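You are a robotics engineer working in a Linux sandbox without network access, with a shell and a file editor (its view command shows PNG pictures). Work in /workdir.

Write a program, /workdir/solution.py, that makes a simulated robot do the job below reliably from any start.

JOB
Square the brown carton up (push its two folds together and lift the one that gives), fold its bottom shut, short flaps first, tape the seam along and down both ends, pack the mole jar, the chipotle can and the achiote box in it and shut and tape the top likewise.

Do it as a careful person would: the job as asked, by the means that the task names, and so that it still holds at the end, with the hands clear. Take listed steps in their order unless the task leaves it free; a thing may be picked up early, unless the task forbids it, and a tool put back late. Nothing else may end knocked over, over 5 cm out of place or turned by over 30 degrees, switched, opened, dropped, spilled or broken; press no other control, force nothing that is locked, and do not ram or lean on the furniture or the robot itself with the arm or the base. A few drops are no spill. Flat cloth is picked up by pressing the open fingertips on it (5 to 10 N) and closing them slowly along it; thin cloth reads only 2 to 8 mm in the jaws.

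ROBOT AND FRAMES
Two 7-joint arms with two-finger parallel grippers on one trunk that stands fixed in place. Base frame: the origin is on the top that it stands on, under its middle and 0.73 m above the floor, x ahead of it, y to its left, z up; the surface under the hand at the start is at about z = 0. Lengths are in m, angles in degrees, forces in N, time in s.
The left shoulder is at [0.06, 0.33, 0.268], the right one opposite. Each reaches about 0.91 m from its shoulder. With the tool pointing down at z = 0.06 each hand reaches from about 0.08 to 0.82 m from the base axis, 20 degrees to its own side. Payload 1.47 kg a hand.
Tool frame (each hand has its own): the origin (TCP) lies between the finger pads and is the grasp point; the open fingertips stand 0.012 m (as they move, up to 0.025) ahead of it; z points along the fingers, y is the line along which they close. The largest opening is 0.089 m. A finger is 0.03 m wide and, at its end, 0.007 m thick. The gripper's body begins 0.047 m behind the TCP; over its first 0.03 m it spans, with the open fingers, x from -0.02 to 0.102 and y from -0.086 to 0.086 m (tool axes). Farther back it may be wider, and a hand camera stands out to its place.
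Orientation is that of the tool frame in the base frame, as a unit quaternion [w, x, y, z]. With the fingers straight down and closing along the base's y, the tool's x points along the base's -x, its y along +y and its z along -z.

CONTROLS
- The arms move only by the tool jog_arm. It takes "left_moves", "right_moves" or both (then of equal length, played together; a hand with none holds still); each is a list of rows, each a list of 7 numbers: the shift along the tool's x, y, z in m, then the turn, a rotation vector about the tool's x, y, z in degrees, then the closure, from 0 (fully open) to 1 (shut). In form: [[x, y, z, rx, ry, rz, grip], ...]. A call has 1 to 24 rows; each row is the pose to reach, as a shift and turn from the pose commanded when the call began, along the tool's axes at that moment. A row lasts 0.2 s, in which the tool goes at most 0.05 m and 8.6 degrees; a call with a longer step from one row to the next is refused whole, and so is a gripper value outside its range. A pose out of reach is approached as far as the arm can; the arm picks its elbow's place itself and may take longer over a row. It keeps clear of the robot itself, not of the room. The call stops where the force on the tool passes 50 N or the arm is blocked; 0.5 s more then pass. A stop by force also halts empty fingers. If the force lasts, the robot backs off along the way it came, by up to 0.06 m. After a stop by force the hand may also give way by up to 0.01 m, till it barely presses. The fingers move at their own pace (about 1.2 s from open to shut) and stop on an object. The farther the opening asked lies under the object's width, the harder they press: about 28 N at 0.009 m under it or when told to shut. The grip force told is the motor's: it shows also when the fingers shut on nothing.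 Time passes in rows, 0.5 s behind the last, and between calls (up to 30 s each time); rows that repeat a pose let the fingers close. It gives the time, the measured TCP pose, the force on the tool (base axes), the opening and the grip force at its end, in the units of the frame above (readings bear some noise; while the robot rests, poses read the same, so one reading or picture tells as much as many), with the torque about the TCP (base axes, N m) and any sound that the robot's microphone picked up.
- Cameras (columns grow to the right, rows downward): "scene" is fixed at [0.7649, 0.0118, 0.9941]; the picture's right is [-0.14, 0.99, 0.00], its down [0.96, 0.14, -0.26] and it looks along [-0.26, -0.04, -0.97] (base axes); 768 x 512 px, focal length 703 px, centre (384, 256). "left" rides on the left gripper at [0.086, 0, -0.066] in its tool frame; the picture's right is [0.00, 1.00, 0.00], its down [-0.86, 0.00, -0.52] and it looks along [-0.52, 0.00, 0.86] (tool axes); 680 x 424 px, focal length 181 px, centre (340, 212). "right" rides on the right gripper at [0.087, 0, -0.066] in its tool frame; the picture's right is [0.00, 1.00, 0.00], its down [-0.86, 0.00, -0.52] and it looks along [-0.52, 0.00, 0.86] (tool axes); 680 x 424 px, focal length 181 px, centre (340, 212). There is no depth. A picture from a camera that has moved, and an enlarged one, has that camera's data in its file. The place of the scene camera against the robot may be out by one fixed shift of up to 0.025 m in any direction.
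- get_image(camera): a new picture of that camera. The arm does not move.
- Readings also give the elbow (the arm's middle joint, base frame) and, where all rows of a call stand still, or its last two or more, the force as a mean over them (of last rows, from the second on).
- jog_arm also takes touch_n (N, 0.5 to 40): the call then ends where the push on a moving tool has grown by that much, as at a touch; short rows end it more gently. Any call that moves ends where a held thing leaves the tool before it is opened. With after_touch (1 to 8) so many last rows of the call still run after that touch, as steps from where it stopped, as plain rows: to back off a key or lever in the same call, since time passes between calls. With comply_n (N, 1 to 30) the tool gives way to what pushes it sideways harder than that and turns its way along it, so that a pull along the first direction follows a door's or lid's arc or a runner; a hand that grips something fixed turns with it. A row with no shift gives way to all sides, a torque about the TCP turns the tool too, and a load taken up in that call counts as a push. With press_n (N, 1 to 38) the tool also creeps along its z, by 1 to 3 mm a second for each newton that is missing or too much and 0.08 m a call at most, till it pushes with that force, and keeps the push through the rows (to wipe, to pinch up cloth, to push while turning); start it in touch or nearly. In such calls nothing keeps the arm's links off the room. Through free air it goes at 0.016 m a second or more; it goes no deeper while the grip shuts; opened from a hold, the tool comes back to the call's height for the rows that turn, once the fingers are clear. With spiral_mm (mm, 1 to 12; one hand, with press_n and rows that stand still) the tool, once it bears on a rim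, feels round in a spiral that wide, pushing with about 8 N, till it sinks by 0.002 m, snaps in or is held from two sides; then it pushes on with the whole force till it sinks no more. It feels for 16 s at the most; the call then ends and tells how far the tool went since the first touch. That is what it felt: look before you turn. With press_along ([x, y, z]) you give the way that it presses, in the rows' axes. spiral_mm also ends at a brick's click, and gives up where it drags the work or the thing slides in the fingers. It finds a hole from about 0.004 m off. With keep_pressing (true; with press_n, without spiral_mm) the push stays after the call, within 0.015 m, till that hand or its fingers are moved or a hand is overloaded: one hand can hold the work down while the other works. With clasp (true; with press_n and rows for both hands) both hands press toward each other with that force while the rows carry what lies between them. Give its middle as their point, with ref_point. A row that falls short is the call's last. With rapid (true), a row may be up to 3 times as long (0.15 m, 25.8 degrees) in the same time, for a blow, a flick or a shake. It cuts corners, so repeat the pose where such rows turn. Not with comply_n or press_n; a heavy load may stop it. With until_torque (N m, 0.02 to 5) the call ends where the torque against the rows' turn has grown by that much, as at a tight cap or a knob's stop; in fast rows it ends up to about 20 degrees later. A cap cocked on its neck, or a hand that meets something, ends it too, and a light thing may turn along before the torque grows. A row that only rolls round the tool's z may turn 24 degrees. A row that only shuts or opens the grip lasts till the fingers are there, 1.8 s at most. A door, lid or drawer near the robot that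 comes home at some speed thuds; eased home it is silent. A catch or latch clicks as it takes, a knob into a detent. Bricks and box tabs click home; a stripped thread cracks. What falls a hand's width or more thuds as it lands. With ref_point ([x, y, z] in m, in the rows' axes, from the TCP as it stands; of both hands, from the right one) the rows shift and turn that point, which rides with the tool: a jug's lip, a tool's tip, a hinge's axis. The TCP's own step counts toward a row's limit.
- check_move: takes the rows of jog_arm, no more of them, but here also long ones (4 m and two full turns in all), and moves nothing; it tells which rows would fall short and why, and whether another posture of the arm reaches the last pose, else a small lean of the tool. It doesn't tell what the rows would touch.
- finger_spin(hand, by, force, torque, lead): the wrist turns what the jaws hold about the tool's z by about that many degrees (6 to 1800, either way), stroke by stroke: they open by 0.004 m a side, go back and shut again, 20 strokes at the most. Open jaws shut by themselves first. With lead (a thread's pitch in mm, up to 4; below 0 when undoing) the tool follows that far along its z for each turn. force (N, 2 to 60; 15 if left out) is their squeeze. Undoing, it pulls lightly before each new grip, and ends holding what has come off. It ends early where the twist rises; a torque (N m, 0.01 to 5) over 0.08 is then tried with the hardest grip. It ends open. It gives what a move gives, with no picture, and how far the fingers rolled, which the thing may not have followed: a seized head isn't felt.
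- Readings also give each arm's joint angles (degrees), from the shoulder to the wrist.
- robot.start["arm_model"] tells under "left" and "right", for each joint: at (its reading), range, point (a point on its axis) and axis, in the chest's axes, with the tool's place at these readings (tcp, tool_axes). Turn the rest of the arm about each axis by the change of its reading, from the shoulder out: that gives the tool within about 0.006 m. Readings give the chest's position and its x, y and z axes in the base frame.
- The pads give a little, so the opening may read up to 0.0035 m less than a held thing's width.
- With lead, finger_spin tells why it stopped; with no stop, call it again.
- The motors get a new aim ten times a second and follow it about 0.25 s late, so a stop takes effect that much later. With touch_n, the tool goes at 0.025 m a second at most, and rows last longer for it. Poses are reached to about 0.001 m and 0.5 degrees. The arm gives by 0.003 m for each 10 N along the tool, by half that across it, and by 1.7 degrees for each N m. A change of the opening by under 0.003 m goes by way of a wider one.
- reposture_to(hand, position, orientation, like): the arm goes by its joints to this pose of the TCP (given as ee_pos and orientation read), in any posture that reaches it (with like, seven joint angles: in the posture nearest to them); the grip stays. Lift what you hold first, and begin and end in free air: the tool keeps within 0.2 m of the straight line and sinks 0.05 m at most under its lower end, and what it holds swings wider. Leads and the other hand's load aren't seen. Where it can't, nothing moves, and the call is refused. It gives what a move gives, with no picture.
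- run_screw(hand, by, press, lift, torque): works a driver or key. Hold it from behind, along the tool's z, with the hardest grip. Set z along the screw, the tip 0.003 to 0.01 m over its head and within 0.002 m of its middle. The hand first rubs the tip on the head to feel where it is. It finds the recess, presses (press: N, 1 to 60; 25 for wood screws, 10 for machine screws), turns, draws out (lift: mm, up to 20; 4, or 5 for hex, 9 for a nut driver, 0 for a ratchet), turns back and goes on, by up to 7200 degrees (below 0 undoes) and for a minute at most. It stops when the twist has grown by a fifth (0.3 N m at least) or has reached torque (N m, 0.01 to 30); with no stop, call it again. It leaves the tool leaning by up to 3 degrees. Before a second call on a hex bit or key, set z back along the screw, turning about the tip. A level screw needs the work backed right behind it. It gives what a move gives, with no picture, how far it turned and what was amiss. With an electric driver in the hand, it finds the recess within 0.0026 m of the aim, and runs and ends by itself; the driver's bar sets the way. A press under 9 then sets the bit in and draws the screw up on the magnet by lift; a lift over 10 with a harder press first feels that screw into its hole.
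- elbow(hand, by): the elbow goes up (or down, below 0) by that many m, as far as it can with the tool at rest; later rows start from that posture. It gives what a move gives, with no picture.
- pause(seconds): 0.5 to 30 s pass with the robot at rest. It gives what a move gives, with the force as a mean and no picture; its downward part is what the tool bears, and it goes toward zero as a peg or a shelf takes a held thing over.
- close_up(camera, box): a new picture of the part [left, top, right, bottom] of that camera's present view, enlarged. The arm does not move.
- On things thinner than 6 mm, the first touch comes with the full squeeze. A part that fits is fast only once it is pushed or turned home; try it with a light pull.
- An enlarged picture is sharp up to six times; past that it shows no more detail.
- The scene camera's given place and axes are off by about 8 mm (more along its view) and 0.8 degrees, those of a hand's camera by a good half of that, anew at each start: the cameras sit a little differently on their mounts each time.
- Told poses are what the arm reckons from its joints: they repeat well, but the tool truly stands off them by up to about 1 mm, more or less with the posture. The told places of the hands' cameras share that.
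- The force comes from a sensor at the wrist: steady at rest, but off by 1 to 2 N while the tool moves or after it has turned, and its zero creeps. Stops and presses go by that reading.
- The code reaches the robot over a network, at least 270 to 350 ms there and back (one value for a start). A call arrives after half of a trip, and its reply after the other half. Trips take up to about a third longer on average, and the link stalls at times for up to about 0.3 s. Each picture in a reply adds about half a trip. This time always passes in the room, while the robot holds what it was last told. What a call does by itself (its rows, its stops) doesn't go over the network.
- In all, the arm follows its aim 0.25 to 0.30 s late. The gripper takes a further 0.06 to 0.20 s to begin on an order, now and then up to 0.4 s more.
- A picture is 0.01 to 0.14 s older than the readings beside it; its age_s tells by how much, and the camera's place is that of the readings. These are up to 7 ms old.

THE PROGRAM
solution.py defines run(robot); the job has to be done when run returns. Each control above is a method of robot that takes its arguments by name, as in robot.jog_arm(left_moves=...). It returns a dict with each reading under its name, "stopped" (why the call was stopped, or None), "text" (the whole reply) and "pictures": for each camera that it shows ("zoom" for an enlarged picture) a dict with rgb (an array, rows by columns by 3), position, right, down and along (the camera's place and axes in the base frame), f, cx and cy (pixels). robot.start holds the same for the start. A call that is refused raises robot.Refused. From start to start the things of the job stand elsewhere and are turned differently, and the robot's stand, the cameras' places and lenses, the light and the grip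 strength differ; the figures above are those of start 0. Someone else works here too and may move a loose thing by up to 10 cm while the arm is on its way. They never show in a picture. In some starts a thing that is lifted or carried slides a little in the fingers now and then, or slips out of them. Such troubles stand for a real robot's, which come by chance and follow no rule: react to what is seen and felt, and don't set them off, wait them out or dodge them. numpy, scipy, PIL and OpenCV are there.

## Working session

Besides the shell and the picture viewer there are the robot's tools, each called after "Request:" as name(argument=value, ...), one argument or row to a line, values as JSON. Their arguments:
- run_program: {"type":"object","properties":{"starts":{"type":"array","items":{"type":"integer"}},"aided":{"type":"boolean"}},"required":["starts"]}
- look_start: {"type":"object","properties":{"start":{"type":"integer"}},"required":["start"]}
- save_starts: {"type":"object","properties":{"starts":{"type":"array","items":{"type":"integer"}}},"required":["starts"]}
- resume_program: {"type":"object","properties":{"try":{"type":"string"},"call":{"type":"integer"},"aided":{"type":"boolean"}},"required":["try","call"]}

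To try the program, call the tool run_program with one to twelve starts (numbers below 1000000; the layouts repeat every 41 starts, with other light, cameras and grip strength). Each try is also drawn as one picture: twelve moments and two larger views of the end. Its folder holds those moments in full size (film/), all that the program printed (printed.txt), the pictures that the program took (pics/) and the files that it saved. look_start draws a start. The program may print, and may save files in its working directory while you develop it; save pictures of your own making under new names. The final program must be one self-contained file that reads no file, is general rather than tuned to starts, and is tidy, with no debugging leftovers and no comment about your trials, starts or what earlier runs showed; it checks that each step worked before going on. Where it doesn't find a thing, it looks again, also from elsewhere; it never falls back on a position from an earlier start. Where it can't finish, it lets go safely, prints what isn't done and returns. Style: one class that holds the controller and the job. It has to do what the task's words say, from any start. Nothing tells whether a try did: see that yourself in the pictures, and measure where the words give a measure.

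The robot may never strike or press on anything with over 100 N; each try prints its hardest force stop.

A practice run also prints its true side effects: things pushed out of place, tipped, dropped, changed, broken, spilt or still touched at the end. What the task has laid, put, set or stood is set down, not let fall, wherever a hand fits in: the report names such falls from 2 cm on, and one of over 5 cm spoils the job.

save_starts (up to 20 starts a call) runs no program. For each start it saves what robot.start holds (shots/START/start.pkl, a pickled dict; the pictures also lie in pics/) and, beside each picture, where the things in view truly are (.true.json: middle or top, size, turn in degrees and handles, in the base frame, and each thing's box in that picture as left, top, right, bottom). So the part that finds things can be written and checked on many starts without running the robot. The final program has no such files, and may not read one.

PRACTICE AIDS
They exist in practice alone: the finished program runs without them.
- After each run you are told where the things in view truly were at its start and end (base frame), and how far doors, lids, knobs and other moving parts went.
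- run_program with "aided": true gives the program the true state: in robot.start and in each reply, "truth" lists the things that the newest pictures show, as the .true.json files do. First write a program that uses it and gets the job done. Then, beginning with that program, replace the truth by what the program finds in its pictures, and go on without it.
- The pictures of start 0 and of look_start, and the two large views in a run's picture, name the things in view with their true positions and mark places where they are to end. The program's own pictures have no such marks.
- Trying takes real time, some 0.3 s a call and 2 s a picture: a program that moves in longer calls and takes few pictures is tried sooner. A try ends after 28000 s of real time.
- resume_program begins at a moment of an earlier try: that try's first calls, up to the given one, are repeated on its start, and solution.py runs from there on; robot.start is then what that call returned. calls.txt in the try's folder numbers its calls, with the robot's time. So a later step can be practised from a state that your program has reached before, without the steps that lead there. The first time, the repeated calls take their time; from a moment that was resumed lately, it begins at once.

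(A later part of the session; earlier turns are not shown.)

Request:
run_program(
  starts=[3,5,9,4],
  aided=true,
)

```text
start 3: the program ran to its end; ended at 1203 s after 729 calls; force stops 0; side effects: none; picture: runs/041_start3/film.png
truly, at the start (base frame, m): mole jar middle [0.374, 0.324, 0.038], turned 89.0 degrees; brown carton inside top [0.536, -0.086, 0.089], turned 85.0 degrees; chipotle can middle [0.467, 0.306, 0.027], turned 71.0 degrees; achiote box middle [0.56, 0.287, 0.019], turned 83.0 degrees; brown carton left top flap middle [0.398, -0.11, 0.009], turned to 0.0 degrees (shut 90.0, open 0.0); brown carton left wall middle [0.488, -0.118, 0.009], turned to 2.0 degrees (shut 90.0, open 0.0); brown carton back top flap middle [0.412, 0.095, 0.012], turned to 0.0 degrees (shut 90.0, open 0.0); brown carton front top flap middle [0.398, -0.075, 0.002], turned to 0.0 degrees (shut 90.0, open 0.0); aluminum tray middle [0.467, 0.306, 0.007], turned 79.0 degrees; brown carton back wall middle [0.506, 0.087, 0.012], turned to 178.0 degrees (shut 90.0, open 0.0); brown carton left bottom flap middle [0.578, -0.125, 0.009], turned to 0.0 degrees (shut 90.0, open 0.0); brown carton front bottom flap middle [0.585, -0.091, 0.002], turned to 0.0 degrees (shut 90.0, open 0.0); carton leaflet middle [0.197, -0.045, 0.133], turned 83.0 degrees; red tape gun middle [0.487, -0.376, 0.029], turned 176.0 degrees; brown carton back bottom flap middle [0.599, 0.079, 0.012], turned to 0.0 degrees (shut 90.0, open 0.0)
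truly, at the end (base frame, m): brown carton middle [0.586, -0.011, 0.052], turned -75.0 degrees; mole jar middle [0.555, -0.021, 0.038], turned -7.0 degrees; brown carton inside top [0.502, -0.034, 0.008], turned -75.0 degrees; chipotle can middle [0.449, -0.05, 0.027], turned 69.0 degrees; achiote box middle [0.497, -0.024, 0.021], turned 105.0 degrees; brown carton left top flap middle [0.472, 0.081, 0.142], turned to 1.4 degrees (shut 90.0, open 0.0); red tape gun middle [0.484, -0.377, 0.029], turned 177.0 degrees; brown carton right top flap middle [0.534, -0.153, 0.142], turned to 1.4 degrees (shut 90.0, open 0.0); brown carton front top flap middle [0.586, -0.011, 0.146], turned to -0.1 degrees (shut 90.0, open 0.0); brown carton left wall middle [0.472, 0.082, 0.052], turned to 88.2 degrees (shut 90.0, open 0.0); aluminum tray middle [0.467, 0.306, 0.007], turned 79.0 degrees; brown carton back top flap middle [0.419, -0.061, 0.146], turned to -1.3 degrees (shut 90.0, open 0.0); dial middle [0.36, 0.61, 0.218], turned to 0.0 degrees (shut 0.0, open 355.0); brown carton right wall middle [0.534, -0.154, 0.052], turned to 88.2 degrees (shut 90.0, open 0.0); kitchen timer middle [0.36, 0.61, 0.187], turned 80.0 degrees; brown carton left bottom flap middle [0.484, 0.04, 0.006], turned to 89.9 degrees (shut 90.0, open 0.0)
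truly, parts that move: brown carton left top flap turns from 90 (shut) to 0 (open) degrees: 0 at the start, 0 to 3.4 on the way, 1.4 at the end; brown carton left wall turns from 90 (shut) to 0 (open) degrees: 2 at the start, 2 to 135.1 on the way, 88.2 at the end; brown carton back top flap turns from 90 (shut) to 0 (open) degrees: 0 at the start, -1.3 to 1 on the way, -1.3 at the end; brown carton front top flap turns from 90 (shut) to 0 (open) degrees: 0 at the start, -0.1 to 1.9 on the way, -0.1 at the end; brown carton back wall turns from 90 (shut) to 0 (open) degrees: 178 at the start, 45 to 178 on the way, 91.8 at the end; brown carton left bottom flap turns from 90 (shut) to 0 (open) degrees: 0 at the start, 0 to 148.4 on the way, 89.9 at the end; brown carton front bottom flap turns from 90 (shut) to 0 (open) degrees: 0 at the start, 0 to 90.3 on the way, 90.2 at the end; brown carton back bottom flap turns from 90 (shut) to 0 (open) degrees: 0 at the start, 0 to 90.3 on the way, 90.1 at the end
[6] call 142: the tape gun has slipped from the fingers (take_gun>shift>go>move>check_held)
[14] call 462: the carton does not stay in its place (set_for>swivel>carry>approach)
[14] call 529: the carton does not stay in its place (set_for>swivel>carry>approach)
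[14] call 600: the carton does not stay in its place (set_for>swivel>carry>approach)
[14] call 667: the carton does not stay in its place (set_for>swivel>carry>approach)
[14] call 724: the carton does not stay in its place (set_for>swivel>carry>approach)
last step 14

start 5: the program ran to its end; ended at 1292 s after 697 calls; force stops 0; side effects: none; picture: runs/041_start5/film.png
truly, at the start (base frame, m): mole jar middle [0.44, 0.268, 0.038], turned 99.0 degrees; brown carton inside top [0.602, -0.104, 0.089], turned 93.0 degrees; chipotle can middle [0.535, 0.266, 0.027], turned 81.0 degrees; achiote box middle [0.63, 0.263, 0.019], turned 93.0 degrees; dial middle [0.41, 0.61, 0.218], turned to 0.0 degrees (shut 0.0, open 355.0); kitchen timer middle [0.41, 0.61, 0.187], turned 80.0 degrees; white plate middle [0.385, 0.85, 0.18], turned 90.0 degrees; kitchen scale tare button middle [0.232, 0.681, 0.189], slid to -0.0 (shut 0.0, open 0.002); carton leaflet middle [0.237, -0.04, 0.133], turned 83.0 degrees; kitchen scale middle [0.15, 0.62, 0.179], turned 94.0 degrees; brown carton left top flap middle [0.47, -0.147, 0.009], turned to 0.0 degrees (shut 90.0, open 0.0); brown carton front top flap middle [0.464, -0.112, 0.002], turned to -0.0 degrees (shut 90.0, open 0.0); brown carton back top flap middle [0.454, 0.057, 0.012], turned to 0.0 degrees (shut 90.0, open 0.0); brown carton left wall middle [0.56, -0.142, 0.009], turned to 2.0 degrees (shut 90.0, open 0.0); left drawer middle [0.58, 0.795, 0.024], slid to 0.0 (shut 0.0, open 0.38); brown carton right top flap middle [0.456, 0.093, 0.005], turned to -0.0 degrees (shut 90.0, open 0.0)
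truly, at the end (base frame, m): brown carton middle [0.489, -0.051, 0.052], turned 117.0 degrees; brown carton right top flap middle [0.531, 0.062, 0.098], turned to 91.1 degrees (shut 90.0, open 0.0); brown carton right wall middle [0.51, 0.1, 0.052], turned to 87.9 degrees (shut 90.0, open 0.0); brown carton back top flap middle [0.603, 0.013, 0.103], turned to 90.0 degrees (shut 90.0, open 0.0); brown carton front top flap middle [0.527, -0.031, 0.103], turned to 90.2 degrees (shut 90.0, open 0.0); red tape gun middle [0.584, -0.42, 0.029], turned 157.0 degrees; brown carton back wall middle [0.641, 0.033, 0.052], turned to 92.1 degrees (shut 90.0, open 0.0); aluminum tray middle [0.535, 0.266, 0.007], turned 89.0 degrees; brown carton left top flap middle [0.599, -0.08, 0.099], turned to 90.4 degrees (shut 90.0, open 0.0); brown carton left wall middle [0.62, -0.118, 0.052], turned to 87.9 degrees (shut 90.0, open 0.0); carton leaflet middle [0.237, -0.04, 0.133], turned 83.0 degrees
truly, parts that move: dial turns from 0 (shut) to 355 (open) degrees: 0 at the start, 0 to 0 on the way, 0 at the end; kitchen scale tare button slides from 0 (shut) to 2 (open) mm: -0 at the start, -0 to -0 on the way, -0 at the end; brown carton left top flap turns from 90 (shut) to 0 (open) degrees: 0 at the start, 0 to 148.7 on the way, 90.4 at the end; brown carton front top flap turns from 90 (shut) to 0 (open) degrees: -0 at the start, -1.9 to 90.3 on the way, 90.2 at the end; brown carton back top flap turns from 90 (shut) to 0 (open) degrees: 0 at the start, -1.5 to 90.3 on the way, 90 at the end; brown carton left wall turns from 90 (shut) to 0 (open) degrees: 2 at the start, 2 to 135.1 on the way, 87.9 at the end; left drawer slides from 0 (shut) to 380 (open) mm: 0 at the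 start, 0 to 0 on the way, 0 at the end; brown carton right top flap turns from 90 (shut) to 0 (open) degrees: -0 at the start, -0 to 149.8 on the way, 91.1 at the end
[11] call 351: the mole jar has slipped from the fingers (pick>shift>go>move>check_held)
[13] call 422: a hand has come down on something (come_down)
[17] call 533: no tape comes off the roll (lay_strip)
last step 20

start 9: the program ran to its end; ended at 838 s after 466 calls; force stops 0; side effects: achiote box was dropped, not set down; achiote box was let fall 8 cm into its place; picture: runs/041_start9/film.png
truly, at the start (base frame, m): mole jar middle [0.426, 0.257, 0.038], turned 85.0 degrees; brown carton inside top [0.603, -0.244, 0.089], turned 86.0 degrees; chipotle can middle [0.518, 0.232, 0.027], turned 67.0 degrees; achiote box middle [0.61, 0.207, 0.019], turned 79.0 degrees; carton leaflet middle [0.22, -0.125, 0.133], turned 90.0 degrees; brown carton back top flap middle [0.476, -0.066, 0.012], turned to 0.0 degrees (shut 90.0, open 0.0); brown carton front top flap middle [0.464, -0.235, 0.002], turned to 0.0 degrees (shut 90.0, open 0.0); brown carton left top flap middle [0.466, -0.27, 0.009], turned to 0.0 degrees (shut 90.0, open 0.0); aluminum tray middle [0.518, 0.232, 0.007], turned 75.0 degrees; brown carton back wall middle [0.569, -0.072, 0.012], turned to 178.0 degrees (shut 90.0, open 0.0); brown carton left wall middle [0.556, -0.276, 0.009], turned to 2.0 degrees (shut 90.0, open 0.0)
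truly, at the end (base frame, m): brown carton middle [0.553, -0.088, 0.052], turned -89.0 degrees; mole jar middle [0.524, -0.09, 0.038], turned 70.0 degrees; brown carton inside top [0.466, -0.089, 0.008], turned -89.0 degrees; chipotle can middle [0.411, -0.092, 0.027], turned 65.0 degrees; achiote box middle [0.613, 0.195, 0.047], turned -65.0 degrees; brown carton right top flap middle [0.468, -0.213, 0.143], turned to 1.4 degrees (shut 90.0, open 0.0); brown carton left top flap middle [0.465, 0.029, 0.143], turned to 1.0 degrees (shut 90.0, open 0.0); red tape gun middle [0.51, -0.467, 0.029], turned -179.0 degrees; aluminum tray middle [0.518, 0.232, 0.007], turned 75.0 degrees; brown carton right wall middle [0.468, -0.214, 0.053], turned to 88.1 degrees (shut 90.0, open 0.0); brown carton left wall middle [0.465, 0.03, 0.053], turned to 88.1 degrees (shut 90.0, open 0.0); brown carton front top flap middle [0.554, -0.088, 0.146], turned to -0.5 degrees (shut 90.0, open 0.0); brown carton back top flap middle [0.381, -0.096, 0.147], turned to 1.2 degrees (shut 90.0, open 0.0); brown carton right bottom flap middle [0.466, -0.171, 0.006], turned to 89.7 degrees (shut 90.0, open 0.0)
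truly, parts that move: brown carton back top flap turns from 90 (shut) to 0 (open) degrees: 0 at the start, -1.8 to 1.7 on the way, 1.2 at the end; brown carton front top flap turns from 90 (shut) to 0 (open) degrees: 0 at the start, -0.5 to 2.1 on the way, -0.5 at the end; brown carton left top flap turns from 90 (shut) to 0 (open) degrees: 0 at the start, 0 to 1 on the way, 1 at the end; brown carton back wall turns from 90 (shut) to 0 (open) degrees: 178 at the start, 45 to 178 on the way, 91.9 at the end; brown carton left wall turns from 90 (shut) to 0 (open) degrees: 2 at the start, 2 to 135.1 on the way, 88.1 at the end; brown carton left bottom flap turns from 90 (shut) to 0 (open) degrees: 0 at the start, 0 to 149.6 on the way, 89.7 at the end; brown carton front bottom flap turns from 90 (shut) to 0 (open) degrees: 0 at the start, 0 to 90 on the way, 89.9 at the end; brown carton back bottom flap turns from 90 (shut) to 0 (open) degrees: 0 at the start, 0 to 90.3 on the way, 89.8 at the end
[11] call 355: the mole jar does not go in ()
[13] call 419: the achiote box has slipped from the fingers (approach>reach>glide>go>move>check_held)
[13] call 435: the fingers have missed the achiote box (pick>take)
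[13] call 444: the fingers have missed the achiote box (pick>take)
[13] call 453: the fingers have missed the achiote box (pick>take)
[13] call 462: the fingers have missed the achiote box (pick>take)
last step 13

start 4: the program ran to its end; ended at 1137 s after 642 calls; force stops 0; side effects: none; picture: runs/041_start4/film.png
truly, at the start (base frame, m): mole jar middle [0.583, 0.303, 0.038], turned -56.0 degrees; brown carton inside top [0.569, -0.19, 0.089], turned 65.0 degrees; chipotle can middle [0.496, 0.265, 0.027], turned -74.0 degrees; achiote box middle [0.409, 0.227, 0.019], turned -62.0 degrees; carton leaflet middle [0.254, -0.122, 0.133], turned 91.0 degrees; aluminum tray middle [0.496, 0.265, 0.007], turned -66.0 degrees; brown carton back top flap middle [0.515, 0.022, 0.012], turned to 0.0 degrees (shut 90.0, open 0.0); brown carton left top flap middle [0.432, -0.165, 0.009], turned to 0.0 degrees (shut 90.0, open 0.0); brown carton front top flap middle [0.443, -0.132, 0.002], turned to 0.0 degrees (shut 90.0, open 0.0); brown carton back wall middle [0.6, -0.017, 0.012], turned to 178.0 degrees (shut 90.0, open 0.0); brown carton left wall middle [0.513, -0.203, 0.009], turned to 2.0 degrees (shut 90.0, open 0.0); dial middle [0.41, 0.56, 0.218], turned to 0.0 degrees (shut 0.0, open 355.0); kitchen timer middle [0.41, 0.56, 0.187], turned 80.0 degrees; brown carton left bottom flap middle [0.595, -0.241, 0.009], turned to 0.0 degrees (shut 90.0, open 0.0); brown carton front bottom flap middle [0.613, -0.211, 0.002], turned to 0.0 degrees (shut 90.0, open 0.0); brown carton back bottom flap middle [0.685, -0.057, 0.012], turned to 0.0 degrees (shut 90.0, open 0.0)
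truly, at the end (base frame, m): brown carton middle [0.506, -0.054, 0.052], turned 127.0 degrees; brown carton right top flap middle [0.527, 0.064, 0.098], turned to 91.9 degrees (shut 90.0, open 0.0); brown carton back top flap middle [0.607, 0.029, 0.103], turned to 90.2 degrees (shut 90.0, open 0.0); brown carton right wall middle [0.5, 0.097, 0.052], turned to 88.3 degrees (shut 90.0, open 0.0); brown carton front top flap middle [0.541, -0.028, 0.103], turned to 90.3 degrees (shut 90.0, open 0.0); brown carton back wall middle [0.641, 0.055, 0.052], turned to 91.7 degrees (shut 90.0, open 0.0); red tape gun middle [0.56, -0.465, 0.029], turned -165.0 degrees; brown carton left top flap middle [0.621, -0.063, 0.099], turned to 90.5 degrees (shut 90.0, open 0.0); aluminum tray middle [0.496, 0.265, 0.007], turned -66.0 degrees; brown carton left wall middle [0.648, -0.096, 0.052], turned to 88.3 degrees (shut 90.0, open 0.0); carton leaflet middle [0.254, -0.122, 0.133], turned 91.0 degrees; dial middle [0.41, 0.56, 0.218], turned to 0.0 degrees (shut 0.0, open 355.0); kitchen timer middle [0.41, 0.56, 0.187], turned 80.0 degrees
truly, parts that move: brown carton back top flap turns from 90 (shut) to 0 (open) degrees: 0 at the start, -2.4 to 90.3 on the way, 90.2 at the end; brown carton left top flap turns from 90 (shut) to 0 (open) degrees: 0 at the start, 0 to 148.8 on the way, 90.5 at the end; brown carton front top flap turns from 90 (shut) to 0 (open) degrees: 0 at the start, -0.2 to 90.3 on the way, 90.3 at the end; brown carton back wall turns from 90 (shut) to 0 (open) degrees: 178 at the start, 45 to 178 on the way, 91.7 at the end; brown carton left wall turns from 90 (shut) to 0 (open) degrees: 2 at the start, 2 to 135.1 on the way, 88.3 at the end;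 dial turns from 0 (shut) to 355 (open) degrees: 0 at the start, 0 to 0 on the way, 0 at the end; brown carton left bottom flap turns from 90 (shut) to 0 (open) degrees: 0 at the start, 0 to 149 on the way, 89.7 at the end; brown carton front bottom flap turns from 90 (shut) to 0 (open) degrees: 0 at the start, 0 to 90.1 on the way, 90 at the end
last step 20
```

```bash
cd /workdir; ls; ls runs | tail -8; wc -l src/*; cat go.sh build.py
```

```text
__pycache__
base.py
build.py
dev
exp.py
go.sh
last.sh
mont.py
pics
runs
shots
solution.py
src
src_039
start0
tab.py
040_start6
040_start7
040_start8
040_start9
041_start3
041_start4
041_start5
041_start9
  206 src/a_geom.py
  258 src/b_sight.py
  317 src/c_motion.py
  190 src/d_find.py
  462 src/e_job.py
  138 src/f_pack.py
 1571 total
#!/bin/bash
# go.sh first last [run]   -> dev solution playing these steps (from the run's state)
cd /workdir; if [ -z "$3" ]; then S=None; else S="('$3',$1)"; fi
printf "def run(robot):\n    Dev(robot,$S).play($1,$2)\n" > exp.py; python3 build.py exp.py
"""build.py [exp.py]: dev solution = src/*.py + dev harness + experiment; 'final' strips DEV lines."""
import glob,sys,re
src=''.join(open(f).read() for f in sorted(glob.glob('/workdir/src/*.py')))
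if sys.argv[1]=='final':
    src=''.join(l for l in src.splitlines(True) if '# DEV' not in l)
else:
    src+=open('/workdir/dev/harness.py').read()+open(sys.argv[1]).read()
open('/workdir/solution.py','w').write(src)
compile(src,'solution.py','exec')
```

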